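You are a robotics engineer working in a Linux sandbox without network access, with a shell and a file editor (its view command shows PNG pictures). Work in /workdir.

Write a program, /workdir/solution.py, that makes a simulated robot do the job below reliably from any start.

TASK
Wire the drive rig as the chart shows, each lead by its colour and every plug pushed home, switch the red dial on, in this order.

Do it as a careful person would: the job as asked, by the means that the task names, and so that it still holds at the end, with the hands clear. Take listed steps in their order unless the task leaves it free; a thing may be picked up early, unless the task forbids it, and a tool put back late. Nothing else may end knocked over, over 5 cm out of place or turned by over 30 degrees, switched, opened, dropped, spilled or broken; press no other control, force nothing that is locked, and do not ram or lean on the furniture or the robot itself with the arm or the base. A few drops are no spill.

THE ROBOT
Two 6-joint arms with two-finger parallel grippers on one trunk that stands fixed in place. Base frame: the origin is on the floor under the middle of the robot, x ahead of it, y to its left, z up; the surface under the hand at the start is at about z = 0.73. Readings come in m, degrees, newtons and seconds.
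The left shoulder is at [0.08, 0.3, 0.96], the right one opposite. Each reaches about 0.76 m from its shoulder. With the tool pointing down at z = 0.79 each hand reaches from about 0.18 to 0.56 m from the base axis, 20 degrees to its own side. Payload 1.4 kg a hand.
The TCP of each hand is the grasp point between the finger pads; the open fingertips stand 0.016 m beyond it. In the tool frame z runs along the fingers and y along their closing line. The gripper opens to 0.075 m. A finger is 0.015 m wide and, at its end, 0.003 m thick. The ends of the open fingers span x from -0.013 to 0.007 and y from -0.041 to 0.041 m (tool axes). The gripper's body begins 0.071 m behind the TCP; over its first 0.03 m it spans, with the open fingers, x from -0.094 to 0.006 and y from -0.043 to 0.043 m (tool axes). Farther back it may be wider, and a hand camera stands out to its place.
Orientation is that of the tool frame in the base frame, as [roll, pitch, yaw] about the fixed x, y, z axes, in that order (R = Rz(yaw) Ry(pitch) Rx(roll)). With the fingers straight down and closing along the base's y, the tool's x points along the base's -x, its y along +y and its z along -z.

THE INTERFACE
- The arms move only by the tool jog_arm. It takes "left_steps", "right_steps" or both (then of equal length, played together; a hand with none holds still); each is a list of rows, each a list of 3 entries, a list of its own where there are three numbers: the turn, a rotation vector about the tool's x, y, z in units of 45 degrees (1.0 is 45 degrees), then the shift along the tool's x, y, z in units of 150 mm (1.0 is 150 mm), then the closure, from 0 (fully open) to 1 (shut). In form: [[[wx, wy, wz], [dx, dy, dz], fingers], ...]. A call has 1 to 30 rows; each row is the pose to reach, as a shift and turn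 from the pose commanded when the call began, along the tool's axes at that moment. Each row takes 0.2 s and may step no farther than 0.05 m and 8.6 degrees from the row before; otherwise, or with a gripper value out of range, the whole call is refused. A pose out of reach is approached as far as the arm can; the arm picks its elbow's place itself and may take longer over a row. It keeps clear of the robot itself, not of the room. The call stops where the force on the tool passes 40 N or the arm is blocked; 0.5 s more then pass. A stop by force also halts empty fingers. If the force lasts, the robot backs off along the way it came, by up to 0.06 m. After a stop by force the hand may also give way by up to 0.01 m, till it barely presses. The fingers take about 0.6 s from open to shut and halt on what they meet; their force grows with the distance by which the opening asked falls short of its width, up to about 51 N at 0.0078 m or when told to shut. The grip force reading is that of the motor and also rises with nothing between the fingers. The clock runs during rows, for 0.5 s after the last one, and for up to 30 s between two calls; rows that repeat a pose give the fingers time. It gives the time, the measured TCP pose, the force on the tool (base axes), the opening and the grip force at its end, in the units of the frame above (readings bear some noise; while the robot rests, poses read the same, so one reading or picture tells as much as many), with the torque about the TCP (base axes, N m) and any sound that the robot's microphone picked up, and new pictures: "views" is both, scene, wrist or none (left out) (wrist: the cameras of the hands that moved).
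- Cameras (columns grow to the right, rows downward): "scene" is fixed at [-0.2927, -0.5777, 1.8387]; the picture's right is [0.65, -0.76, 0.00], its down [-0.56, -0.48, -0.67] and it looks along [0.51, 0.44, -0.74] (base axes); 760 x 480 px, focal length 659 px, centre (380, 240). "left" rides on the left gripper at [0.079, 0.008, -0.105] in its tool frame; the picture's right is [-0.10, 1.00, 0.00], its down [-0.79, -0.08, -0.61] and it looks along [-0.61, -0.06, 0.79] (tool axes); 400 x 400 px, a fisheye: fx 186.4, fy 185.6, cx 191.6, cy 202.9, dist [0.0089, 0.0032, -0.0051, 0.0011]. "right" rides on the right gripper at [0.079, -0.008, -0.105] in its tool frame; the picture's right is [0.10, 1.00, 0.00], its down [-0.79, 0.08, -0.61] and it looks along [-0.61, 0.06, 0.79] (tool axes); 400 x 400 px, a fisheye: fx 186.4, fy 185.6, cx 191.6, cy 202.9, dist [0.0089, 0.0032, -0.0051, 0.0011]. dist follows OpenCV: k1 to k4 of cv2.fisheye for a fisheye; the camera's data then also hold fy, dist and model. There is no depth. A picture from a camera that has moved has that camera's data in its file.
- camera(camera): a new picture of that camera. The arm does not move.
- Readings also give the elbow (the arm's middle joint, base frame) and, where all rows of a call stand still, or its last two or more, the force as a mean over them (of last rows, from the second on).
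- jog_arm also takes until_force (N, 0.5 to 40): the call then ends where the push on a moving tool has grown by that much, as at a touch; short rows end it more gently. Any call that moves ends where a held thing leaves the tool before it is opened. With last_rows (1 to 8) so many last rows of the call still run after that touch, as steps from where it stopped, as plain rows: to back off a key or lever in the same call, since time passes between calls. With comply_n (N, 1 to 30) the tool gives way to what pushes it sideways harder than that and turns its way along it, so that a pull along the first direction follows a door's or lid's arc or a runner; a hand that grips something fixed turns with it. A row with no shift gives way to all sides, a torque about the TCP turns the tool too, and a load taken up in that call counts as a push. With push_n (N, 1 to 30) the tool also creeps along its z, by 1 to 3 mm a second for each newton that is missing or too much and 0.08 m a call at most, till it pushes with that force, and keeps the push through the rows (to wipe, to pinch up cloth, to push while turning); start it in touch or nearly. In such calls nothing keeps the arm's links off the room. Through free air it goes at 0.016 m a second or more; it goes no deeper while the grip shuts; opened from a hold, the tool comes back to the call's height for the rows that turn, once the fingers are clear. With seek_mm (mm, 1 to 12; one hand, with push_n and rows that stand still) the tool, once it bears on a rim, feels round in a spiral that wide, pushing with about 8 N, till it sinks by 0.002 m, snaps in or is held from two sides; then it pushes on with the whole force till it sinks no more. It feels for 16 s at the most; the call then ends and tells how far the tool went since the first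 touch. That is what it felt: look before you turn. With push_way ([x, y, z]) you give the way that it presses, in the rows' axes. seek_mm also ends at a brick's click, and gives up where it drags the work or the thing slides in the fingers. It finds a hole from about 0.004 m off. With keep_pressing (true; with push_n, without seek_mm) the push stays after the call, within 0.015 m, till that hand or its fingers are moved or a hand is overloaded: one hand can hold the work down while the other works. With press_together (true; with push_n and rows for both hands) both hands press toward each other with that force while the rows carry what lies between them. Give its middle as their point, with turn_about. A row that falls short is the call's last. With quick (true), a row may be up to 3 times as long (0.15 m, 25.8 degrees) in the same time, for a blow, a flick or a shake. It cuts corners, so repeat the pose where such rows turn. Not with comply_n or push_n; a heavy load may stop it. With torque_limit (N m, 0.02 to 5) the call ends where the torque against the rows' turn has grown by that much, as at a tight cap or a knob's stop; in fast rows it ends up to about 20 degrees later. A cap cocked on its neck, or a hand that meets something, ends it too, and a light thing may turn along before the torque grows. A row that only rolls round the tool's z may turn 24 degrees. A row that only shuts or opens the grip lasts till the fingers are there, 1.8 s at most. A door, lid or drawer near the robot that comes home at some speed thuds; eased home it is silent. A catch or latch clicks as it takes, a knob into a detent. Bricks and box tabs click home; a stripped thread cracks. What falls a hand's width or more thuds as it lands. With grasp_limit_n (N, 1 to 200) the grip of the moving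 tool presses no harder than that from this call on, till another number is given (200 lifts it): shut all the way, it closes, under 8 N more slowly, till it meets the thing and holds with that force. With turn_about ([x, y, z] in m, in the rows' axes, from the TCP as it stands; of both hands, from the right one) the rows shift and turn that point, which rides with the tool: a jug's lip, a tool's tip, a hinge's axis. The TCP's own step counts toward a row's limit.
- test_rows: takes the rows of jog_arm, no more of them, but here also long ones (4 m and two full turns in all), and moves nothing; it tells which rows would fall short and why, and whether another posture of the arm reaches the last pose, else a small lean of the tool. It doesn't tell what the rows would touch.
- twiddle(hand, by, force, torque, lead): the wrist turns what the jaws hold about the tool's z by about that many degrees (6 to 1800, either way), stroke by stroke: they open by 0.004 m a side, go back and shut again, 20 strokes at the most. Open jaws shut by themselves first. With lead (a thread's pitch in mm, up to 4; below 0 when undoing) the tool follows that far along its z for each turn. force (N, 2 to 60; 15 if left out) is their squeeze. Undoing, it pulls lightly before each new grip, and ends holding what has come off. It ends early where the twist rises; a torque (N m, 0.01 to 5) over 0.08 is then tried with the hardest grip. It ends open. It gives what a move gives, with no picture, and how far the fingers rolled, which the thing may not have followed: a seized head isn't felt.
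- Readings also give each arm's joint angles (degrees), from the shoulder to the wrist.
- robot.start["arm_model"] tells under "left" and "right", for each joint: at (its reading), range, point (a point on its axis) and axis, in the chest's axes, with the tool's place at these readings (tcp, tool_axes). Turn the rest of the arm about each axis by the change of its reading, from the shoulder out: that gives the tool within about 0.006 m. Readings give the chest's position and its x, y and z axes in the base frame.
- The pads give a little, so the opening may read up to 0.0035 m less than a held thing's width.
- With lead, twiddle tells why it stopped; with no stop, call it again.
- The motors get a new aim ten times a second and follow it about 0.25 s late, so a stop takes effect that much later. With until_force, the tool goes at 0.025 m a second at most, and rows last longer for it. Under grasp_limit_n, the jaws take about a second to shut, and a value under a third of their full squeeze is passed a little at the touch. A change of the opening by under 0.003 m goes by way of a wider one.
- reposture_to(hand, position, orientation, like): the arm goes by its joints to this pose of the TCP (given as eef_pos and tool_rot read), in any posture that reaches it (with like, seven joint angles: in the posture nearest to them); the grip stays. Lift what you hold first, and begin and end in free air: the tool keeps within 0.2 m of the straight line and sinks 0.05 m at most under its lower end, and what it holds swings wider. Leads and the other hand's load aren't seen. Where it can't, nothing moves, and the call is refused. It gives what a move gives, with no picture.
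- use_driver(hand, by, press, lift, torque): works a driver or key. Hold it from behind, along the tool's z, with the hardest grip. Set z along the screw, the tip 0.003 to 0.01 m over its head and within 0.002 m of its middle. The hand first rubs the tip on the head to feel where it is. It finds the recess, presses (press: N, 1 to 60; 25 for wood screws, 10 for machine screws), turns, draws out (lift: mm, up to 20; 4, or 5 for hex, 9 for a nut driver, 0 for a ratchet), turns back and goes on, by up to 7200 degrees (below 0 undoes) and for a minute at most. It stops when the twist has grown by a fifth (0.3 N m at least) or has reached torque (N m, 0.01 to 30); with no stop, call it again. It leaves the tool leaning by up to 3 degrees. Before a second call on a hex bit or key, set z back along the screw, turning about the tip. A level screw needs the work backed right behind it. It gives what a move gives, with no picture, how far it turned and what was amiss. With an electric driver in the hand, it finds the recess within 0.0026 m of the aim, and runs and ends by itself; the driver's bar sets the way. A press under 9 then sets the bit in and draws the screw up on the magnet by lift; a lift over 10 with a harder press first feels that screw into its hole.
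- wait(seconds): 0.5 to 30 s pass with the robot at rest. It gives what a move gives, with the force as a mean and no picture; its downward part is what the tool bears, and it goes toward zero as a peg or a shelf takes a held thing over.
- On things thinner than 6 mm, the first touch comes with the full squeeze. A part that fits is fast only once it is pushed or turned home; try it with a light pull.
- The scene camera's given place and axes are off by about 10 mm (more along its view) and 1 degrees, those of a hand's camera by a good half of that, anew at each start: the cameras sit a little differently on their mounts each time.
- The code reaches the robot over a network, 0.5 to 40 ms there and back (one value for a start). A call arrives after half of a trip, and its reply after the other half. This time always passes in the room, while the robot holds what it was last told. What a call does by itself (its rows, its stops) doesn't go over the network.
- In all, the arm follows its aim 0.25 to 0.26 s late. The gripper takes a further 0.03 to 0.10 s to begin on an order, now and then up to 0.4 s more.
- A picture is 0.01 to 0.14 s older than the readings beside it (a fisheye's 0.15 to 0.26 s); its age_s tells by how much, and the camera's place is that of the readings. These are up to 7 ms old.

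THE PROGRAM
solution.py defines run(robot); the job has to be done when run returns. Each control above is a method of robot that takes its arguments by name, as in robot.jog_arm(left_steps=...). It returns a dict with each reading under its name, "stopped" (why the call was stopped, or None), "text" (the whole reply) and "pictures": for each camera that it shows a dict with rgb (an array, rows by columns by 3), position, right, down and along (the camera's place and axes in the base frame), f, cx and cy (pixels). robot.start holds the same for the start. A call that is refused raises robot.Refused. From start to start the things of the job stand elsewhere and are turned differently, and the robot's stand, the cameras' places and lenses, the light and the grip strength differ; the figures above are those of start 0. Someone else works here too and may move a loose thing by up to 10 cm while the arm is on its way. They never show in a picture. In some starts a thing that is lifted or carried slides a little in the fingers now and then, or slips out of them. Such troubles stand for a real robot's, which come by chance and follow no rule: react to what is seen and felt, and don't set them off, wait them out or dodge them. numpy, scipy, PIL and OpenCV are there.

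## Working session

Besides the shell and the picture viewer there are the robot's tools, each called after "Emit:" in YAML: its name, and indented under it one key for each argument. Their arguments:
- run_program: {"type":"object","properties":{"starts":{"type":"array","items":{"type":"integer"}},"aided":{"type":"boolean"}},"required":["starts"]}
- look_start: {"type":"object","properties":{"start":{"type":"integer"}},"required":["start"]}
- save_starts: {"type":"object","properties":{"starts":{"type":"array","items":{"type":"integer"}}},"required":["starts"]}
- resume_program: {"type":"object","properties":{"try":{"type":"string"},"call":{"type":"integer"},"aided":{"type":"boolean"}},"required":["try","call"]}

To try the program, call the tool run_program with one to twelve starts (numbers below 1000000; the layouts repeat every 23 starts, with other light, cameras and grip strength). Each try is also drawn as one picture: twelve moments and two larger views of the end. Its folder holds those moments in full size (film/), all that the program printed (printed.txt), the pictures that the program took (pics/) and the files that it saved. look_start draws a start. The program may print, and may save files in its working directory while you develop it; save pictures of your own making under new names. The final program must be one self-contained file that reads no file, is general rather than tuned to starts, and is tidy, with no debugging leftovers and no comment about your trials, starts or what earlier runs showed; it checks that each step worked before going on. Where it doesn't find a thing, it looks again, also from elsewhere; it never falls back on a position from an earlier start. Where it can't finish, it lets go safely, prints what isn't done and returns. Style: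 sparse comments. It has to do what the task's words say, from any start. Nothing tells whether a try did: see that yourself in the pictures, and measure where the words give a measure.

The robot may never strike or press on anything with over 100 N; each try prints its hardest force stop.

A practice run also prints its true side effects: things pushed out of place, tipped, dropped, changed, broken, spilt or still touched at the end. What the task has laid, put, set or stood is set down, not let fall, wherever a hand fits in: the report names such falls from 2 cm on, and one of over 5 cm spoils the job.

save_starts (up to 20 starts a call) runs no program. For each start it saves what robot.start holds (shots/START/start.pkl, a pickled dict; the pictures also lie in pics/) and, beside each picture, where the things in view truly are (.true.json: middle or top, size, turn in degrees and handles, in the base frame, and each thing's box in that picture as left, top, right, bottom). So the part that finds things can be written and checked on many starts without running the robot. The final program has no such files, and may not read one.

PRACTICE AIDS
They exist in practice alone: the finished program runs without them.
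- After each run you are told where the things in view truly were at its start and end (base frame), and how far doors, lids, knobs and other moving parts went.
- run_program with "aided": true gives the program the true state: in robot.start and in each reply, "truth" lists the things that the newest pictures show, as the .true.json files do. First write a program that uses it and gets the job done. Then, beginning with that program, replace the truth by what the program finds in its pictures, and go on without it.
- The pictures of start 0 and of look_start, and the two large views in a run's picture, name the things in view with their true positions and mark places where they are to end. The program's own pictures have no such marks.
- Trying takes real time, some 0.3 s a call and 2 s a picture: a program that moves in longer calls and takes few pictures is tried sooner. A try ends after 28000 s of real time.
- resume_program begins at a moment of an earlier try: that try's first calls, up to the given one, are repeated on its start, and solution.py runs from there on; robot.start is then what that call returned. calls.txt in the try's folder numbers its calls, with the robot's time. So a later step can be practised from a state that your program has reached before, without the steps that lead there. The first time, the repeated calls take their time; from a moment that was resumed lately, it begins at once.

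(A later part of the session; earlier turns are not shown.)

```bash
cd /workdir && ls -la . dev parts runs && cat parts/a_base.py
```

```text
.:
total 40
drwxr-xr-x  9 agent agent 4096 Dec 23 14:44 .
drwxr-xr-x 22 root  root  4096 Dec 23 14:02 ..
drwxr-xr-x  2 agent agent 4096 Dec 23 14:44 dev
drwxr-xr-x  2 agent agent 4096 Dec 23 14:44 parts
drwxr-xr-x  2 agent agent 4096 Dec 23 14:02 pics
drwxr-xr-x  6 agent agent 4096 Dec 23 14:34 runs
drwxr-xr-x 25 agent agent 4096 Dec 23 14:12 shots
-rw-r--r--  1 agent agent 2015 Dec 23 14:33 solution.py
drwxr-xr-x  3 agent agent 4096 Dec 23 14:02 start0
drwxr-xr-x  2 agent agent 4096 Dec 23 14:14 v

dev:
total 34320
drwxr-xr-x 2 agent agent     4096 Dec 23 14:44 .
drwxr-xr-x 9 agent agent     4096 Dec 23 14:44 ..
-rw-r--r-- 1 agent agent 34011948 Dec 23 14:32 ba0.pkl
-rw-r--r-- 1 agent agent     2794 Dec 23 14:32 ba0.py
-rw-r--r-- 1 agent agent  1041389 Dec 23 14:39 ba1.pkl
-rw-r--r-- 1 agent agent     7424 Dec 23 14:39 ba1.py
-rw-r--r-- 1 agent agent     1529 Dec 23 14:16 base0.py
-rw-r--r-- 1 agent agent     1129 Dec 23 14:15 cam.py
-rw-r--r-- 1 agent agent      889 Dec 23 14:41 col.py
-rw-r--r-- 1 agent agent     4442 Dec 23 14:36 core.py
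-rw-r--r-- 1 agent agent     8345 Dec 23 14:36 fing.pkl
-rw-r--r-- 1 agent agent     4773 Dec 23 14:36 fing.py
-rw-r--r-- 1 agent agent     1468 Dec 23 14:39 kerr.py
-rw-r--r-- 1 agent agent     1583 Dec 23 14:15 kin.py
-rw-r--r-- 1 agent agent      673 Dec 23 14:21 lm.py
-rw-r--r-- 1 agent agent      785 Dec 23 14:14 mont.py
-rw-r--r-- 1 agent agent     1690 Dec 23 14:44 t1.py
-rw-r--r-- 1 agent agent      781 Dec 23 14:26 truepose.py

parts:
total 36
drwxr-xr-x 2 agent agent  4096 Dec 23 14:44 .
drwxr-xr-x 9 agent agent  4096 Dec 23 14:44 ..
-rw-r--r-- 1 agent agent  3509 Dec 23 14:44 a_base.py
-rw-r--r-- 1 agent agent 15112 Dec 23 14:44 b_vision.py
-rw-r--r-- 1 agent agent  6265 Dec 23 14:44 c_plugs.py

runs:
total 24
drwxr-xr-x 6 agent agent 4096 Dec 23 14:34 .
drwxr-xr-x 9 agent agent 4096 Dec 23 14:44 ..
drwxr-xr-x 3 agent agent 4096 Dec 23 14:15 003_start2
drwxr-xr-x 4 agent agent 4096 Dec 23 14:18 004_start2
drwxr-xr-x 4 agent agent 4096 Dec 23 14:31 005_start5
drwxr-xr-x 4 agent agent 4096 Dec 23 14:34 006_start3
"""Wires the drive rig as its chart shows and then switches the red dial on.

All work is done in the rig's frame: origin on the mat under the middle of the socket wall, x into the
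wall, y to the left, z up. Every hand picture is matched to a model of the rig, which tells where the
hand truly is. A plug's frame lies in the middle of its body, with x along the pin.
"""
import itertools
from collections import namedtuple

import cv2
import numpy as np
from scipy.optimize import linear_sum_assignment
from scipy.spatial.transform import Rotation

MM = 0.001
DEG = np.pi / 180
EX, EY, EZ = np.eye(3)

MAT_HEIGHT = 0.738
SOCKET_Z = 33.2 * MM
SOCKET_Y = {"X MOTOR": 0.295, "Y MOTOR": 0.230, "Z MOTOR": 0.165,
            "PORT 1": 0.090, "PORT 2": 0.054, "PORT 3": 0.018,
            "PORT 4": -0.018, "PORT 5": -0.054, "PORT 6": -0.090,
            "SHUTTER": -0.165, "DOOR SWITCH": -0.230, "LAMP": -0.295}
PLUG_HALF = np.array([13.2, 7.2, 7.2]) * MM
PLUG_ROUNDING = 1.7 * MM
PIN_LENGTH = 10 * MM
# Hue, its tolerance (degrees) and least saturation.
HUES = {"red": (-3, 13, 0.35), "orange": (23, 11, 0.55), "yellow": (52, 13, 0.45),
        "green": (138, 26, 0.38), "blue": (222, 13, 0.48)}
COLOURS = list(HUES) + ["white"]
# One finger as the hand camera sees it, in the tool frame, with y counted from the pad.
FINGER = np.array([[-46.3, 0, -43.2], [-26.3, 0, -13.2], [-5.6, 0, 15.7], [7.1, 0, 14.9], [6.6, 2.5, 16.2],
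                   [6.3, 7.6, -11.1], [6.1, 22.3, -46.1], [7.3, 23.4, -53.0]]) * MM


class Trouble(Exception):
    """A step did not work."""


# ---------------------------------------------------------------- geometry

def unit(v):
    return v / (np.linalg.norm(v, axis=-1, keepdims=True) + 1e-12)


def ramp(value, low, high):
    return np.clip((value - low) / (high - low), 0, 1)


def wrap(angle):
    return (angle + np.pi) % (2 * np.pi) - np.pi


def grid(*axes):
    return np.stack(np.meshgrid(*axes, indexing="ij"), -1).reshape(-1, len(axes)).astype(float)


def turn(vector):
    return cv2.Rodrigues(np.asarray(vector, float))[0]


def turn_vector(matrix):
    return Rotation.from_matrix(matrix).as_rotvec()


def frame(position=(0, 0, 0), rotation=np.eye(3)):
    T = np.eye(4)
    T[:3, :3], T[:3, 3] = rotation, position
    return T


def inverse(T):
    return frame(-T[:3, 3] @ T[:3, :3], T[:3, :3].T)


def apply(T, points):
    return np.asarray(points, float) @ T[:3, :3].T + T[:3, 3]


def shifted(T, shift):
    return frame(T[:3, 3] + shift, T[:3, :3])


def nudged(T, step):
    return frame(T[:3, 3] + step[:3], turn(step[3:]) @ T[:3, :3])


def difference(A, B):
    return np.r_[A[:3, 3] - B[:3, 3], turn_vector(A[:3, :3] @ B[:3, :3].T)]


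def heading(T):
    return np.arctan2(T[1, 0], T[0, 0])


def tool_axes(lean, yaw=0.0):
    """Fingers down, leaning forward by lean, and closing across the direction yaw."""
    return turn(yaw * EZ) @ turn(-lean * EY) @ np.diag([-1.0, 1, -1])


def solve(residuals, x, weights, spread, scale, rounds=3):
    """Robust Gauss-Newton fit under a prior of zero mean; gives the estimate and its covariance."""
    x, stiffness = np.array(x, float), np.linalg.inv(spread)
    for _ in range(rounds):
        r = residuals(x)
        J = np.stack([(residuals(x + 1e-5 * e) - r) / 1e-5 for e in np.eye(len(x))], 1)
        w = weights / (1 + (r / scale) ** 2) ** 2
        covariance = np.linalg.inv(J.T @ (J * w[:, None]) + stiffness)
        x -= covariance @ (J.T @ (w * r) + stiffness @ x)
    return x, covariance
```

```bash
cd /workdir && cat parts/b_vision.py parts/c_plugs.py
```

```text
# ---------------------------------------------------------------- pictures

BRIGHT, BLUISH, REDDISH, WARM = np.array([[1 / 3] * 3, [-0.7, -0.7, 1.4], [1, -0.5, -0.5], [0.7, 0, -0.7]])


class View:
    """A fisheye picture; pose is the camera's in the rig's frame, covered is what the gripper hides."""

    def __init__(self, data):
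        self.rgb = np.asarray(data["rgb"])
        self.smooth = cv2.GaussianBlur(self.rgb.astype(np.float32), (0, 0), 0.7)
        self.focal = np.array([data["f"], data.get("fy", data["f"])], float)
        self.centre = np.array([data["cx"], data["cy"]], float)
        self.dist = np.r_[np.asarray(data["dist"], float)[::-1], 1.0]
        axes = np.array([data["right"], data["down"], data["along"]], float).T
        self.given = frame(data["position"], Rotation.from_matrix(axes).as_matrix())
        self.pose = None
        self.covered = np.zeros(self.rgb.shape[:2], np.uint8)
        self.hue, self.saturation, self.value = cv2.split(cv2.cvtColor(self.smooth, cv2.COLOR_RGB2HSV))

    def project(self, points, pose=None):
        pose = self.pose if pose is None else pose
        p = (np.asarray(points, float) - pose[:3, 3]) @ pose[:3, :3]
        r = np.hypot(p[..., 0], p[..., 1]) + 1e-12
        angle = np.arctan2(r, p[..., 2])
        radius = angle * np.polyval(self.dist, np.minimum(angle, 1.4) ** 2)
        return self.centre + self.focal * p[..., :2] * (radius / r)[..., None]

    def rays(self, pixels):
        p = (np.asarray(pixels, float) - self.centre) / self.focal
        angle = radius = np.linalg.norm(p, axis=-1, keepdims=True) + 1e-12
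        for _ in range(3):
            angle = radius / np.polyval(self.dist, np.minimum(angle, 1.4) ** 2)
        return np.concatenate([p / radius * np.sin(angle), np.cos(angle)], -1) @ self.pose[:3, :3].T

    def on_level(self, pixels, z):
        rays, eye = self.rays(pixels), self.pose[:3, 3]
        return eye + rays * (z - eye[2]) / np.minimum(rays[..., 2:], -1e-3)

    def all_pixels(self):
        return np.stack(np.indices(self.covered.shape)[::-1], -1)

    def in_picture(self, pixels, margin=4):
        size = np.array(self.rgb.shape[1::-1])
        return ((pixels >= margin) & (pixels < size - 1 - margin)).all(-1) & (
            np.linalg.norm(pixels - self.centre, axis=-1) < 1.11 * self.focal[0] - margin)

    def shows(self, pixels):
        return self.in_picture(pixels) & (sample(self.covered, pixels) == 0)

    def tinted(self, hue, tolerance, saturation):
        off = np.abs((self.hue - hue + 180) % 360 - 180)
        return (ramp(off, tolerance + 3, tolerance - 3) * ramp(self.saturation, saturation - 0.08, saturation + 0.08)
                * ramp(self.value, 20, 35))

    def coloured(self, colour):
        """How surely each pixel has a lead's colour, from 0 to 1."""
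        if colour in HUES:
            return self.tinted(*HUES[colour])
        red = self.smooth[..., 0]
        ground = cv2.morphologyEx(cv2.medianBlur(red, 5), cv2.MORPH_OPEN, np.ones((35, 35), np.uint8))
        return ramp(self.saturation, 0.27, 0.17) * ramp(red / (ground + 10), 1.1, 1.4) * ramp(red, 40, 60)


def sample(image, pixels):
    shape = pixels.shape[:-1]
    if not pixels.size:
        return np.zeros(shape + image.shape[2:], image.dtype)
    places = pixels.reshape(shape[0], -1, 2).astype(np.float32)
    values = cv2.remap(image, places, None, cv2.INTER_LINEAR, borderMode=cv2.BORDER_REPLICATE)
    return values.reshape(shape + image.shape[2:])


def edge_normals(view, pose, points, along, across=None):
    """Pixels of points on edges, and the picture's directions across those edges."""
    pixels = view.project(points, pose)
    normals = unit(view.project(points + 1e-4 * along, pose) - pixels)[:, ::-1] * [1, -1]
    if across is not None:
        normals *= np.sign(((view.project(points + 1e-4 * across, pose) - pixels) * normals).sum(1))[:, None]
    return pixels, normals


def find_edges(image, pixels, normals, channels, reach):
    """Place and height of the steepest rise of each channel mix along each normal."""
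    steps = np.arange(-reach - 1.5, reach + 1.6, 0.5)
    profile = (sample(image, pixels[:, None] + steps[:, None] * normals[:, None]) * channels[..., None, :]).sum(-1)
    rise, steps = profile[:, 4:] - profile[:, :-4], steps[3:-3]
    before, here, after = rise[:, :-2], rise[:, 1:-1], rise[:, 2:]
    peaks = np.where((here >= before) & (here > after), np.maximum(here, 0), 0)
    at = np.arange(len(pixels)), (peaks * (1 - 0.6 * (steps / reach) ** 2)).argmax(1)
    bend = np.maximum(2 * here[at] - before[at] - after[at], 1e-6)
    offsets = steps[at[1]] + np.clip(0.25 * (after[at] - before[at]) / bend, -0.25, 0.25)
    return pixels + offsets[:, None] * normals, peaks[at]


# ---------------------------------------------------------------- the gripper in its own camera

def finger_outline(width):
    points, along = [], []
    for a, b, count in zip(FINGER[:-1], FINGER[1:], (5, 6, 4, 1, 7, 10, 3)):
        points += [a + (b - a) * (k + 0.5) / count + EY * width / 2 for k in range(count)]
        along += [unit(b - a)] * count
    points, along = np.array(points[2:]), np.array(along[2:])
    return np.vstack([points, points * [1, -1, 1]]), np.vstack([along, along * [-1, 1, -1]])


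def fit_mount(nominal, shots):
    """The camera's true pose in the tool frame, from pictures of the fingers at known openings."""
    shifts = grid(*[np.arange(-18, 18.1, 1.5) * MM] * 3)
    score = -5 * (shifts ** 2).sum(1)
    for view, width in shots:
        points, along = finger_outline(width)
        normals = edge_normals(view, nominal, points, along)[1]
        pixels, light = view.project(points - shifts[:, None], nominal), np.log(view.smooth.mean(2) + 10)
        score += np.clip(sample(light, pixels + 1.5 * normals) - sample(light, pixels - 1.5 * normals),
                         -0.1, 0.3).mean(1)
    x = np.r_[shifts[score.argmax()], 0, 0, 0]
    for reach in (3, 2, 1.5):
        edges, weights = [], []
        for view, width in shots:
            points, along = finger_outline(width)
            pixels, normals = edge_normals(view, nudged(nominal, x), points, along)
            found, strength = find_edges(view.smooth, pixels, normals, BRIGHT, reach)
            edges.append((view, points, found, normals))
            weights.append(4 * ramp(strength, 5, 15))
        x, _ = solve(lambda x: np.concatenate([((v.project(p, nudged(nominal, x)) - f) * n).sum(1)
                                               for v, p, f, n in edges]),
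                     x, np.concatenate(weights), np.diag(np.r_[6, 4, 6, 6, 6, 6] * MM) ** 2, reach / 2)
    return nudged(nominal, x)


def gripper_cover(view, mount, width):
    side = width / 2 + 0.027
    body = [[0.007, side, -0.05], [0.007, 0, -0.05], [0.007, -side, -0.05], [0, -0.05, -0.09],
            [-0.015, -0.03, -0.12], [-0.015, -0.03, -0.2], [-0.015, 0.03, -0.2], [-0.015, 0.03, -0.12], [0, 0.05, -0.09]]
    cover = np.zeros(view.rgb.shape[:2], np.uint8)
    for outline in (body, FINGER + EY * width / 2, (FINGER + EY * width / 2) * [1, -1, 1]):
        cv2.fillPoly(cover, [view.project(outline, mount).round().astype(np.int32)], 1)
    return cover


# ---------------------------------------------------------------- the rig

Marks = namedtuple("Marks", "points along across facing channels")


def rig_marks():
    """Points on the rig's clear edges (drawn in mm); across points to the side where the channel is higher."""
    marks, hole = [], SOCKET_Z / MM

    def line(a, b, across, count, facing, channel=BRIGHT):
        a, b = np.array(a, float), np.array(b, float)
        for k in range(count):
            marks.append(((a + (b - a) * (k + 0.5) / count) * MM, unit(b - a), across, facing, channel))

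    def circle(centre, radius, u, v, sign, count, gap=0):
        for angle in (gap + (np.arange(count) + 0.5) / count * (360 - 2 * gap)) * DEG:
            out, facing = np.cos(angle) * u + np.sin(angle) * v, np.cross(u, v)
            marks.append(((centre + radius * out) * MM, np.cross(facing, out), sign * out, facing, BRIGHT))

    def box(centre, u, half_u, half_y, sign, count_u, count_y):
        for side in (-1, 1):
            for a, b, count in ((half_u * u, half_y * EY, count_u), (half_y * EY, half_u * u, count_y)):
                line(centre - 0.8 * a + side * b, centre + 0.8 * a + side * b, sign * side * unit(b), count,
                     np.cross(u, EY))

    line([0.6, -335, 0], [0.6, 335, 0], -EZ, 45, -EX)
    line([-244.6, -390, 0], [-244.6, 390, 0], -EX, 30, EZ, WARM)
    line([0, -118, 9.5], [0, 118, 9.5], EZ, 30, -EX)
    line([0, -118, 71.3], [0, 118, 71.3], EZ, 30, -EX, BLUISH)
    line([66.5, -118, 71.3], [66.5, 118, 71.3], -EX, 20, EZ, BLUISH)
    line([0, 91.3, 48], [0, 91.3, 58], EY, 2, -EX)
    line([0, 86.9, 48], [0, 86.9, 58], -EY, 2, -EX)
    line([32.4, -243, 57.8], [32.4, -217, 57.8], EZ, 4, -EX, REDDISH)
    line([56.4, -243, 71.3], [56.4, -217, 71.3], -EX, 4, EZ, REDDISH)
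    line([32.4, -178, 57.8], [32.4, -152, 57.8], -EZ, 4, -EX)
    for side in (-1, 1):
        line([0, side * 118.7, 10], [0, side * 118.7, 55], -side * EY, 8, -EX)
        line([-240, side * 399, 0], [40, side * 399, 0], side * EY, 10, EZ, WARM)
        line([32.4, side * 14.4 - 230, 60], [32.4, side * 14.4 - 230, 68], -side * EY, 2, -side * EY, REDDISH)
    for y in (90, 54, 18, -18, -54, -90, -165, -230, -295):
        circle(np.array([0, y, hole]), 3.1, EZ, EY, 1, 8)
    for y in (54, 18, -54, -90):
        box(np.array([0, y, 57.3]), EZ, 9.3, 4.9, 1, 2, 1)
        box(np.array([12.9, y, 71.3]), EX, 6.8, 3.5, -1, 2, 1)
    for y in (165, 230, 295):
        circle(np.array([0, y, hole]), 10.6, EZ, EY, -1, 12, gap=40)
        circle(np.array([0, y, hole]), 4.4, EZ, EY, 1, 8)
        circle(np.array([44.1, y, 60]), 11.8, EX, EY, -1, 8)
        box(np.array([16.1, y, 57.8]), EX, 12.6, 11.2, -1, 3, 3)
        line([0, y - 20, 55], [0, y + 20, 55], -EZ, 5, -EX)
        line([0, -y - 21, 9.7], [0, -y + 21, 9.7], EZ, 6, -EX)
        line([0, -y - 21, 56.5], [0, -y + 21, 56.5], EZ, 3, -EX)
        line([26, -y - 20, 57.8], [26, -y + 20, 57.8], -EX, 4, EZ)
        for side in (-1, 1):
            line([0, y + side * 10, 43.5], [0, y + side * 21, 43.5], EZ, 2, -EX)
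            line([0, y + side * 22.4, 44], [0, y + side * 22.4, 53], -side * EY, 2, -EX)
            line([1.8, side * 26 - y, 11], [1.8, side * 26 - y, 35], -side * EY, 4, -side * EY)
    return Marks(*(np.array(column, float) for column in zip(*marks)))


MARKS = rig_marks()
RIG_BLOCKS = np.array([[[3, -117, 0], [64, 117, 68]], [[33, -77, 70], [59, -48, 92]], [[33, -307, 58], [55, -283, 92]]]
                      + [[[3, y - 22, 0], [61, y + 22, 55]] for y in (295, 230, 165, -165, -230, -295)]) * MM


def behind(blocks, eye, points):
    """Which points the axis-parallel blocks hide from the eye."""
    way = eye - points + 1e-9
    a, b = (blocks[:, None, 0] - points) / way, (blocks[:, None, 1] - points) / way
    enter, leave = np.minimum(a, b).max(-1), np.maximum(a, b).min(-1)
    return ((leave > enter) & (leave > 0) & (enter < 1)).any(0)


def search_rig(views):
    """The rig's rough pose in the base frame, from the colours of its faces; views are posed in that frame."""
    sides = [y + d for y in (0.165, 0.23, 0.295) for d in (-0.019, 0.019)]
    faces = [grid([0.03, 0.058], np.linspace(-0.112, 0.112, 12), [0.071]),
             np.vstack([grid([0], np.linspace(-0.112, 0.112, 12), [0.02]), grid([0], -np.array(sides), [0.02, 0.045])]),
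             np.vstack([grid([0], sides, [0.02]), grid([0], np.linspace(-0.33, 0.33, 20), [0.004]),
                        grid([0.01], [-0.13, -0.1975, -0.2625, 0.13], [0.008])]),
             grid([-0.012, -0.03], np.linspace(-0.385, 0.385, 14), [0])]
    looks = [[view.tinted(230, 14, 0.3), ramp(view.saturation, 0.25, 0.15) * ramp(view.value, 45, 65),
              ramp(view.value, 55, 35), view.tinted(192, 22, 0.2)] for view in views]

    def score(poses):
        total = 0
        cos, sin = np.cos(poses[:, 2:]), np.sin(poses[:, 2:])
        for index, p in enumerate(faces):
            points = np.stack([poses[:, :1] + cos * p[:, 0] - sin * p[:, 1], poses[:, 1:2] + sin * p[:, 0] + cos * p[:, 1],
                               0 * cos + MAT_HEIGHT + p[:, 2]], -1)
            for view, look in zip(views, looks):
                pixels = view.project(points)
                total = total + ((sample(look[index], pixels) - 0.4) * view.shows(pixels)).sum(1)
        return total

    poses = grid(np.arange(0.36, 0.7, 0.012), np.arange(-0.3, 0.3, 0.015), np.arange(-15, 16, 3) * DEG)
    poses = poses[score(poses).argmax()] + grid(np.arange(-12, 13, 3) * MM, np.arange(-21, 22, 3) * MM,
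                                                np.arange(-3, 3.1, 0.5) * DEG)
    x, y, yaw = poses[np.argsort(score(poses))[-10:]].mean(0)
    return frame([x, y, MAT_HEIGHT], turn(yaw * EZ))


def match_rig(view, tool, mount, spread, hidden, wide):
    """Correction to the tool's pose that lays the rig's edges on the picture, its covariance and the share that fits."""
    camera = tool @ mount
    to_eye = camera[:3, 3] - MARKS.points
    pixels = view.project(MARKS.points, camera)
    seen = (view.in_picture(pixels) & (sample(hidden, pixels) == 0) & (np.linalg.norm(to_eye, axis=1) < 0.42)
            & ((unit(to_eye) * MARKS.facing).sum(1) > 0.22 * (1 - np.abs(MARKS.facing[:, 1])))
            & ~behind(RIG_BLOCKS, camera[:3, 3], MARKS.points))
    if seen.sum() < 50:
        return np.zeros(6), spread, 0.0
    points, along, across, _, channels = (column[seen] for column in MARKS)

    def seen_at(x):
        return view.project(points, nudged(tool, x) @ mount)

    x = np.zeros(6)
    if wide:
        pixels, normals = edge_normals(view, camera, points, along, across)
        slopes = np.stack([(seen_at(1e-5 * e) - pixels) / 1e-5 for e in np.eye(6)])
        random, scatter = np.random.default_rng(0), 1.5 * spread
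        for blur in (3, 3, 2, 2, 1.5, 1):
            light = cv2.GaussianBlur(np.log(view.smooth + 15), (0, 0), 0.6 * blur)
            tries = random.multivariate_normal(x, scatter, 800)
            moved = pixels + np.tensordot(tries, slopes, 1)
            rise = ((sample(light, moved + blur * normals) - sample(light, moved - blur * normals)) * channels).sum(-1)
            best = tries[np.argsort(np.clip(rise, -0.2, 0.3).sum(1))[-25:]]
            x, scatter = best.mean(0), 1.5 * np.cov(best.T) + 0.02 * scatter
    for reach in (4, 2.5, 1.5, 1.5):
        pixels, normals = edge_normals(view, nudged(tool, x) @ mount, points, along, across)
        found, strength = find_edges(view.smooth, pixels, normals, channels, reach)
        x, covariance = solve(lambda x: ((seen_at(x) - found) * normals).sum(1), x, 2 * ramp(strength, 4, 16),
                              spread, reach / 2)
    fits = (strength > 6) & (np.abs(((seen_at(x) - found) * normals).sum(1)) < 0.7)
    upright = np.abs(across[:, 1]) > 0.7
    return x, covariance, min(fits.mean(), (fits[upright].sum() + 1) / (upright.sum() + 3) + 0.1)


# ---------------------------------------------------------------- plugs

def plug_outline(eye):
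    """Points on the outline of a plug's body as seen from eye, their edges' directions and the way outward."""
    core, outline = PLUG_HALF - PLUG_ROUNDING, []
    for axis, count in enumerate((7, 5, 5)):
        i, j = (axis + 1) % 3, (axis + 2) % 3
        for side_i, side_j in itertools.product((-1, 1), repeat=2):
            if (side_i * eye[i] > core[i]) != (side_j * eye[j] > core[j]):
                for share in np.linspace(-0.8, 0.8, count):
                    point = np.roll([share, side_i, side_j], axis) * core
                    out = unit(np.cross(np.eye(3)[axis], point - eye))
                    out *= np.sign(out @ point)
                    outline.append((point + PLUG_ROUNDING * out, np.eye(3)[axis], out))
    return (np.array(column) for column in zip(*outline))


def overlap(view, evidence, poses):
    """For each pose of a plug, the evidence summed over its body's image, and that image's area."""
    centres = view.project(poses[:, :3, 3])
    arms = poses[:, :3, :3].transpose(0, 2, 1) * (PLUG_HALF - 0.4 * MM)[:, None]
    arms = (view.project(poses[:, None, :3, 3] + arms) - view.project(poses[:, None, :3, 3] - arms)) / 2
    normals = unit(arms[..., ::-1] * [1, -1])
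    widths = np.abs(normals @ arms.transpose(0, 2, 1)).sum(2)
    size = np.abs(arms).sum(1).max()
    step = max(size / 14, 0.7)
    low, high = centres.min(0) - size, centres.max(0) + size
    pixels = grid(np.arange(low[0], high[0], step), np.arange(low[1], high[1], step))
    depth = (normals @ pixels.T - normals @ centres[..., None]).astype(np.float32)
    inside = np.clip(0.5 - (np.abs(depth) - widths[..., None].astype(np.float32)).max(1) / step, 0, 1)
    return inside @ sample(evidence, pixels) * step ** 2, inside.sum(1) * step ** 2


def fit_plug(view, coloured, pose, spread):
    """Refines a plug's pose on the edges of its body; spread is in the plug's own axes."""
    def placed(x):
        return pose @ frame(x[:3], turn(x[3:]))

    x = np.zeros(6)
    for reach in (3, 2, 1.5, 1.5):
        camera = inverse(placed(x)) @ view.pose
        points, along, out = plug_outline(camera[:3, 3])
        pixels, normals = edge_normals(view, camera, points, along, -out)
        inner, outer = pixels + 2 * normals, pixels - (reach + 0.5) * normals
        channels = 0.6 * unit(sample(view.smooth, inner) - sample(view.smooth, outer))
        found, strength = find_edges(view.smooth, pixels, normals, channels, reach)
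        step = sample(coloured, found + 2 * normals) - sample(coloured, found - 2.5 * normals)
        free = ~behind(np.array([[[-24, -3.6, -3.6], [-13, 3.6, 3.6]]]) * MM, camera[:3, 3], points)
        free &= view.shows(pixels + 2 * normals)
        weights = 4 * ramp(strength, 4, 14) * ramp(step, -0.2, 0.5) * free

        def residuals(x):
            return ((view.project(apply(placed(x), points)) - found) * normals).sum(1)

        x, _ = solve(residuals, x, weights, np.diag(spread) ** 2, reach / 2)
    return placed(x), (weights * (np.abs(residuals(x)) < 0.8)).sum() / (4 * max(free.sum(), 8))


def tail_evidence(view, coloured, pose):
    """How well a dark sleeve and a cord show behind a plug."""
    fan = np.array([[[-21 - r * np.cos(a), r * np.sin(a), -0.1 * r] for r in (4, 7, 10, 13, 16)]
                    for a in np.arange(-36, 37, 9) * DEG]) * MM
    cord = sample(coloured, view.project(apply(pose, fan))).mean(1).max()
    sleeve = view.project(apply(pose, np.array([[-16, 0, 1], [-18, 0, 1], [-20, 0, 1]]) * MM))
    body = sample(view.value, view.project(apply(pose, np.array([[-6, 0, 7], [0, 0, 7], [6, 0, 7]]) * MM))).mean()
    return cord + 0.5 * ramp(sample(view.value, sleeve).mean() / body, 0.8, 0.4)


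def find_plugs(view, colour, taken=()):
    """Poses of the plugs of one colour that lie loose, each with a score; taken are sockets that hold one."""
    coloured, pixels, eye = view.coloured(colour), view.all_pixels(), view.pose[:3, 3]
    ground = view.on_level(pixels, 0.008)
    distance = np.linalg.norm(ground - eye, axis=-1)
    known = view.shows(pixels) & (distance < 0.42) & ((ground[..., 0] < -0.002) | (np.abs(ground[..., 1]) > 0.35))
    for socket in taken:
        known &= plug_cover(view, seated(socket), view.pose) == 0
    coloured = coloured * known
    solid = cv2.morphologyEx((coloured > 0.4).astype(np.uint8), cv2.MORPH_CLOSE, np.ones((2, 2), np.uint8))
    thickness = cv2.distanceTransform(solid, cv2.DIST_L2, 5) * distance / view.focal[0]
    peaks = (thickness > 0.0052) & (thickness >= cv2.dilate(thickness, np.ones((13, 13), np.uint8)) - 0.0008)
    centres = cv2.connectedComponentsWithStats(peaks.astype(np.uint8))[3][1:]
    evidence, plugs = (2 * coloured - known).astype(np.float32), []
    for centre in sorted(centres, key=lambda c: -sample(thickness, c[None])[0])[:8]:
        spot = view.on_level(centre, 0.0075)
        poses = np.array([frame(spot + [x, y, 0], turn(yaw * EZ)) for x, y, yaw in
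                          grid(np.arange(-4, 5, 2) * MM, np.arange(-4, 5, 2) * MM, np.arange(0, 180, 12) * DEG)])
        pose = poses[overlap(view, evidence, poses)[0].argmax()]
        pose = max(pose, pose @ frame(rotation=turn(np.pi * EZ)), key=lambda p: tail_evidence(view, coloured, p))
        pose, fit = fit_plug(view, coloured, pose, np.r_[4 * MM, 4 * MM, 0.4 * MM, 3 * DEG, 2 * DEG, 15 * DEG])
        inside, area = overlap(view, evidence, pose[None])
        filled, tail = inside[0] / area[0], tail_evidence(view, coloured, pose)
        if filled > 0.35 and fit > 0.35:
            plugs.append((filled + fit + 0.5 * tail, pose))
    kept = []
    for score, pose in sorted(plugs, key=lambda plug: -plug[0]):
        if all(np.linalg.norm(pose[:3, 3] - other[:3, 3]) > 0.014 for _, other in kept):
            kept.append((score, pose))
    return kept


def plug_cover(view, pose, camera, margin=1.5 * MM):
    corners = view.project(apply(pose, grid(*[[-1, 1]] * 3) * (PLUG_HALF + margin)), camera)
    cover = np.zeros(view.rgb.shape[:2], np.uint8)
    return cv2.fillConvexPoly(cover, cv2.convexHull(corners.round().astype(np.int32)), 1)


def seated(socket):
    return frame([-PLUG_HALF[0], SOCKET_Y[socket], SOCKET_Z])
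```

```bash
cd /workdir && cat dev/kin.py dev/base0.py dev/t1.py dev/kerr.py dev/lm.py dev/mont.py; cat solution.py | head -80
```

```text
import numpy as np, pickle
from scipy.spatial.transform import Rotation as Rot
class Kin:
    def __init__(s, m, chest=(0,0,0.96)):
        idx=[i for i,a in enumerate(m['axis']) if np.linalg.norm(a)>0.5]
        s.idx=idx
        s.q0=np.radians(np.array(m['at'])[idx]); s.lim=np.radians(np.array(m['range'])[idx])
        s.p=np.array(m['point'])[idx]+chest; s.a=np.array(m['axis'])[idx]; s.a/=np.linalg.norm(s.a,axis=1)[:,None]
        s.tcp=np.array(m['tcp'])+chest; s.R=Rot.from_matrix(np.array(m['tool_axes']).T).as_matrix()
    def fk(s,q):
        R=np.eye(3); t=np.zeros(3); P=[];A=[]
        for i in range(6):
            P.append(R@s.p[i]+t); A.append(R@s.a[i])
            Ri=Rot.from_rotvec(s.a[i]*(q[i]-s.q0[i])).as_matrix()
            t=t+R@(s.p[i]-Ri@s.p[i]); R=R@Ri
        p=R@s.tcp+t; P=np.array(P);A=np.array(A)
        J=np.vstack([np.cross(A,p-P).T,A.T])
        return p,R@s.R,J,P
    def ik(s,p,R,q=None):
        q=s.q0.copy() if q is None else q.copy()
        for k in range(60):
            pp,RR,J,_=s.fk(q)
            e=np.r_[p-pp,0.2*Rot.from_matrix(R@RR.T).as_rotvec()]
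            if np.linalg.norm(e)<1e-4: break
            J=J.copy();J[3:]*=0.2
            dq=np.linalg.solve(J.T@J+1e-4*np.eye(6),J.T@e)
            dq*=min(1,0.4/np.abs(dq).max())
            q=np.clip(q+dq,s.lim[:,0],s.lim[:,1])
        return q,np.linalg.norm(e)
def toolR(lean,yaw=0,roll=0):
    return Rot.from_euler('z',yaw,degrees=True).as_matrix()@Rot.from_euler('x',roll,degrees=True).as_matrix()@Rot.from_euler('y',-lean,degrees=True).as_matrix()@np.diag([-1.,1,-1])
import numpy as np, pickle, time
from scipy.spatial.transform import Rotation as Rot
np.set_printoptions(precision=4,suppress=True,linewidth=200)
def toolR(lean,yaw=0,roll=0):
    return Rot.from_euler('z',yaw,degrees=True).as_matrix()@Rot.from_euler('x',roll,degrees=True).as_matrix()@Rot.from_euler('y',-lean,degrees=True).as_matrix()@np.diag([-1.,1,-1])
LOG=[]
class Arm:
    def __init__(s,robot,n):
        s.robot=robot; s.n=n; s.read(robot.start); s.cp=s.p.copy(); s.cR=s.R.copy(); s.g=0.
    def read(s,r):
        s.r=r; s.p=np.array(r[s.n+'_eef_pos']); s.R=Rot.from_euler('xyz',r[s.n+'_tool_rot'],degrees=True).as_matrix()
    def go(s,p=None,R=None,g=None,step=0.03,hold=0,tag='',**kw):
        p=s.cp if p is None else np.array(p,float); R=s.cR if R is None else R; g=s.g if g is None else g
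        d=s.cR.T@(p-s.cp); w=Rot.from_matrix(s.cR.T@R).as_rotvec(degrees=True)
        n=int(min(30-hold,max(1,np.ceil(np.linalg.norm(d)/step),np.ceil(np.linalg.norm(w)/6))))
        rows=[[(w*k/n/45).tolist(),(d*k/n/0.15).tolist(),g] for k in list(range(1,n+1))+[n]*hold]
        t0=time.time()
        r=s.robot.jog_arm(**{s.n+'_steps':rows},**kw); s.read(r); s.cp=p; s.cR=R; s.g=g
        LOG.append(dict(hand=s.n,tag=tag,cp=p,cR=R,r=r))
        print(len(LOG)-1,tag,s.n,'t',r['t'],'real %.1f'%(time.time()-t0),'cmd',p,'err mm',np.round((s.p-p)*1000,1),'deg',np.round(Rot.from_matrix(s.R@R.T).as_rotvec(degrees=True),1),'F',r[s.n+'_force'],'w',r[s.n+'_gripper_width'],r[s.n+'_finger_force'],r['stopped'])
        return r
import sys,pickle,json,time; sys.path.insert(0,'/workdir/dev')
exec(''.join(open(f'parts/{p}.py').read() for p in('a_base','b_vision','c_plugs')))
np.set_printoptions(precision=1,suppress=True,linewidth=200)
FG,MOUNT,NOM=pickle.load(open('dev/fing.pkl','rb'))
PY=dict(red=(.367,.303),yellow=(.233,.169),green=(.099,.035),orange=(-.035,-.099),white=(-.169,-.233),blue=(-.303,-.367))
E=[]
for s in range(23):
    d=pickle.load(open(f'shots/{s}/start.pkl','rb')); V={};M={}; t0=time.time()
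    for h in('left','right'):
        v=V[h]=View(d['pictures'][h]); M[h]=fit_mount(NOM[h],[(v,.075)]); v.covered=gripper_cover(v,M[h],.075); v.pose=v.given@inverse(NOM[h])@M[h]
    rig=search_rig(list(V.values())); t1=time.time()
    T=[t['centre'] for t in json.load(open(f'shots/{s}/pics/000_left.true.json'))['things'] if t['name'] in('yellow plug','white plug')]
    out=f"{s} {np.round((apply(rig,[-.0585,0,0])-np.mean(T,0))[:2]*1000)}"
    for h,v in V.items():
        tool=inverse(rig)@v.given@inverse(NOM[h])
        x,C,q=match_rig(v,tool,M[h],np.diag([.008]*3+[.03]*3)**2,cv2.dilate(v.covered,np.ones((7,7),np.uint8)),True)
        v.pose=nudged(tool,x)@M[h]; out+=f" | {x*[1e3,1e3,1e3,57,57,57]} q={q:.2f} "
        for c in COLOURS:
            for sc,p in find_plugs(v,c):
                e=np.r_[p[0,3]*1e3+58.8,min((p[1,3]-np.array(PY[c]))*1e3,key=abs),heading(p)/DEG]
                if np.abs(e).max()>12: out+=f'\n    BAD {c} {sc:.2f} {p[:3,3]*1000} {e} d={np.linalg.norm(p[:3,3]-v.pose[:3,3]):.2f} '
                else: E.append(np.r_[e,sc]); out+=c[0]
    print(out,'%.1f %.1f'%(t1-t0,time.time()-t1))
np.set_printoptions(precision=2);print(np.mean(E,0),np.std(E,0),np.min(E,0))
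import sys,pickle; sys.path.insert(0,'/workdir/dev')
from core import *
from kin import Kin
np.set_printoptions(precision=2,suppress=True,linewidth=200)
V=pickle.load(open('dev/ba1.pkl','rb')); FG,MOUNT,NOM=pickle.load(open('dev/fing.pkl','rb'))
for run in ('004_start2','005_start5'):
  s=int(run[9:]); d=pickle.load(open(f'shots/{s}/start.pkl','rb'))
  for h in ('left','right'):
    K=Kin(d['arm_model'][h]); rows=[];rhs=[]
    for v in V:
        if v['run']!=run or v['hand']!=h: continue
        r=v['r']; q=np.radians(np.array(r[h+'_joint angles'])[K.idx])
        p,R,J,P=K.fk(q)
        Tr=v['given']@inverse(NOM[h]); Tt=frame(v['o'],v['Rw'])@v['T']@inverse(MOUNT[(s,h)])
        e=difference(Tt,Tr); dq=np.linalg.solve(J,e)
        if s==5: print(v['i'],h,np.round(Tr[:3,3],2),'fk',np.round((p-r[h+'_eef_pos'])*1e3,1),'err',np.round(e*[1e3,1e3,1e3,57.3,57.3,57.3],1),'dq',np.round(np.degrees(dq),1))
        Jm=np.zeros((6,6)); Jm[:3,:3]=Jm[3:,3:]=R
        tau=np.array([np.hypot(*(P[3]-P[1])[:2]),np.hypot(*(P[4]-P[2])[:2])])
        rows.append(np.hstack([J,Jm,J[:,1:3]*tau])); rhs.append(e)
    W=np.tile([1/.0005]*3+[1/.004]*3,len(rows)); A=np.vstack(rows);b=np.concatenate(rhs)
    for n in (6,12,14):
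        x=np.linalg.solve((A[:,:n].T*W**2)@A[:,:n]+np.diag((np.r_[[.03]*6,[.002]*3,[.01]*3,.03,.03]**-2)[:n]),(A[:,:n].T*W**2)@b)
        print(s,h,n,np.degrees(x[:6]),x[6:]*1000,'res',(b-A[:,:n]@x).reshape(-1,6).std(0)*[1e3,1e3,1e3,57.3,57.3,57.3])
import sys,pickle,cv2,numpy as np
sys.path.insert(0,'/workdir/dev')
from mont import mont
run,cols,scale=sys.argv[1],int(sys.argv[2]),float(sys.argv[3])
crop=eval(sys.argv[4])
L=pickle.load(open(run+'/log.pkl','rb'))
ims=[]
for a in sys.argv[5:]:
    i=int(a.rstrip('slr')); e=L[i]; c={'s':'scene','l':'left','r':'right'}.get(a[-1],e['hand'])
    im=e['r']['pictures'][c]['rgb'][:,:,::-1]
    if c!='scene': im=im[::-1,::-1]
    if crop: im=im[crop[1]:crop[3],crop[0]:crop[2]]
    im=cv2.resize(np.ascontiguousarray(im),None,fx=scale,fy=scale,interpolation=cv2.INTER_CUBIC)
    cv2.putText(im,a,(2,16),0,0.6,(0,255,255),1); ims.append(im)
mont(ims,cols,'/workdir/v/a.png')
import sys, cv2, numpy as np
def mont(ims, cols, out, scale=1):
    h=max(i.shape[0] for i in ims); w=max(i.shape[1] for i in ims)
    rows=(len(ims)+cols-1)//cols
    M=np.zeros((rows*h,cols*w,3),np.uint8)
    for k,i in enumerate(ims):
        if i.ndim==2: i=cv2.cvtColor(i,cv2.COLOR_GRAY2BGR)
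        M[k//cols*h:k//cols*h+i.shape[0],k%cols*w:k%cols*w+i.shape[1]]=i
    if scale!=1: M=cv2.resize(M,None,fx=scale,fy=scale,interpolation=cv2.INTER_CUBIC if scale>1 else cv2.INTER_AREA)
    cv2.imwrite(out,M)
if __name__=='__main__':
    out,cols,scale=sys.argv[1],int(sys.argv[2]),float(sys.argv[3])
    ims=[]
    for f in sys.argv[4:]:
        i=cv2.imread(f); cv2.putText(i,'/'.join(f.split('/')[-3:])[-28:],(2,12),0,0.4,(0,255,255),1); ims.append(i)
    mont(ims,cols,out,scale)
import numpy as np, pickle, time
from scipy.spatial.transform import Rotation as Rot
np.set_printoptions(precision=4,suppress=True,linewidth=200)
def toolR(lean,yaw=0,roll=0):
    return Rot.from_euler('z',yaw,degrees=True).as_matrix()@Rot.from_euler('x',roll,degrees=True).as_matrix()@Rot.from_euler('y',-lean,degrees=True).as_matrix()@np.diag([-1.,1,-1])
LOG=[]
class Arm:
    def __init__(s,robot,n):
        s.robot=robot; s.n=n; s.read(robot.start); s.cp=s.p.copy(); s.cR=s.R.copy(); s.g=0.
    def read(s,r):
        s.r=r; s.p=np.array(r[s.n+'_eef_pos']); s.R=Rot.from_euler('xyz',r[s.n+'_tool_rot'],degrees=True).as_matrix()
    def go(s,p=None,R=None,g=None,step=0.03,hold=0,tag='',**kw):
        p=s.cp if p is None else np.array(p,float); R=s.cR if R is None else R; g=s.g if g is None else g
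        d=s.cR.T@(p-s.cp); w=Rot.from_matrix(s.cR.T@R).as_rotvec(degrees=True)
        n=int(min(30-hold,max(1,np.ceil(np.linalg.norm(d)/step),np.ceil(np.linalg.norm(w)/6))))
        rows=[[(w*k/n/45).tolist(),(d*k/n/0.15).tolist(),g] for k in list(range(1,n+1))+[n]*hold]
        t0=time.time()
        r=s.robot.jog_arm(**{s.n+'_steps':rows},**kw); s.read(r); s.cp=p; s.cR=R; s.g=g
        LOG.append(dict(hand=s.n,tag=tag,cp=p,cR=R,r=r))
        print(len(LOG)-1,tag,s.n,'t',r['t'],'real %.1f'%(time.time()-t0),'cmd',p,'err mm',np.round((s.p-p)*1000,1),'deg',np.round(Rot.from_matrix(s.R@R.T).as_rotvec(degrees=True),1),'F',r[s.n+'_force'],'w',r[s.n+'_gripper_width'],r[s.n+'_finger_force'],r['stopped'])
        return r
def run(robot):
    L=Arm(robot,'left'); R=Arm(robot,'right')
    for A,y in ((L,0.2),(R,-0.3)):
        for g in (0,0.3,0.6,0.8):
            A.go([0.33,y,0.79],toolR(-10),g=g,views='wrist',hold=3)
    L.go([0.36,0.0,0.82],toolR(25),g=0.8,views='none')
    R.go([0.36,-0.12,0.85],toolR(35,80),g=0,views='none')
    R.go([0.36,-0.09,0.86],toolR(45,90),g=0,views='wrist',hold=2)
    R.go([0.30,-0.10,0.88],toolR(45,90),g=0,views='wrist',hold=2)
    pickle.dump(LOG,open('log.pkl','wb'))
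```

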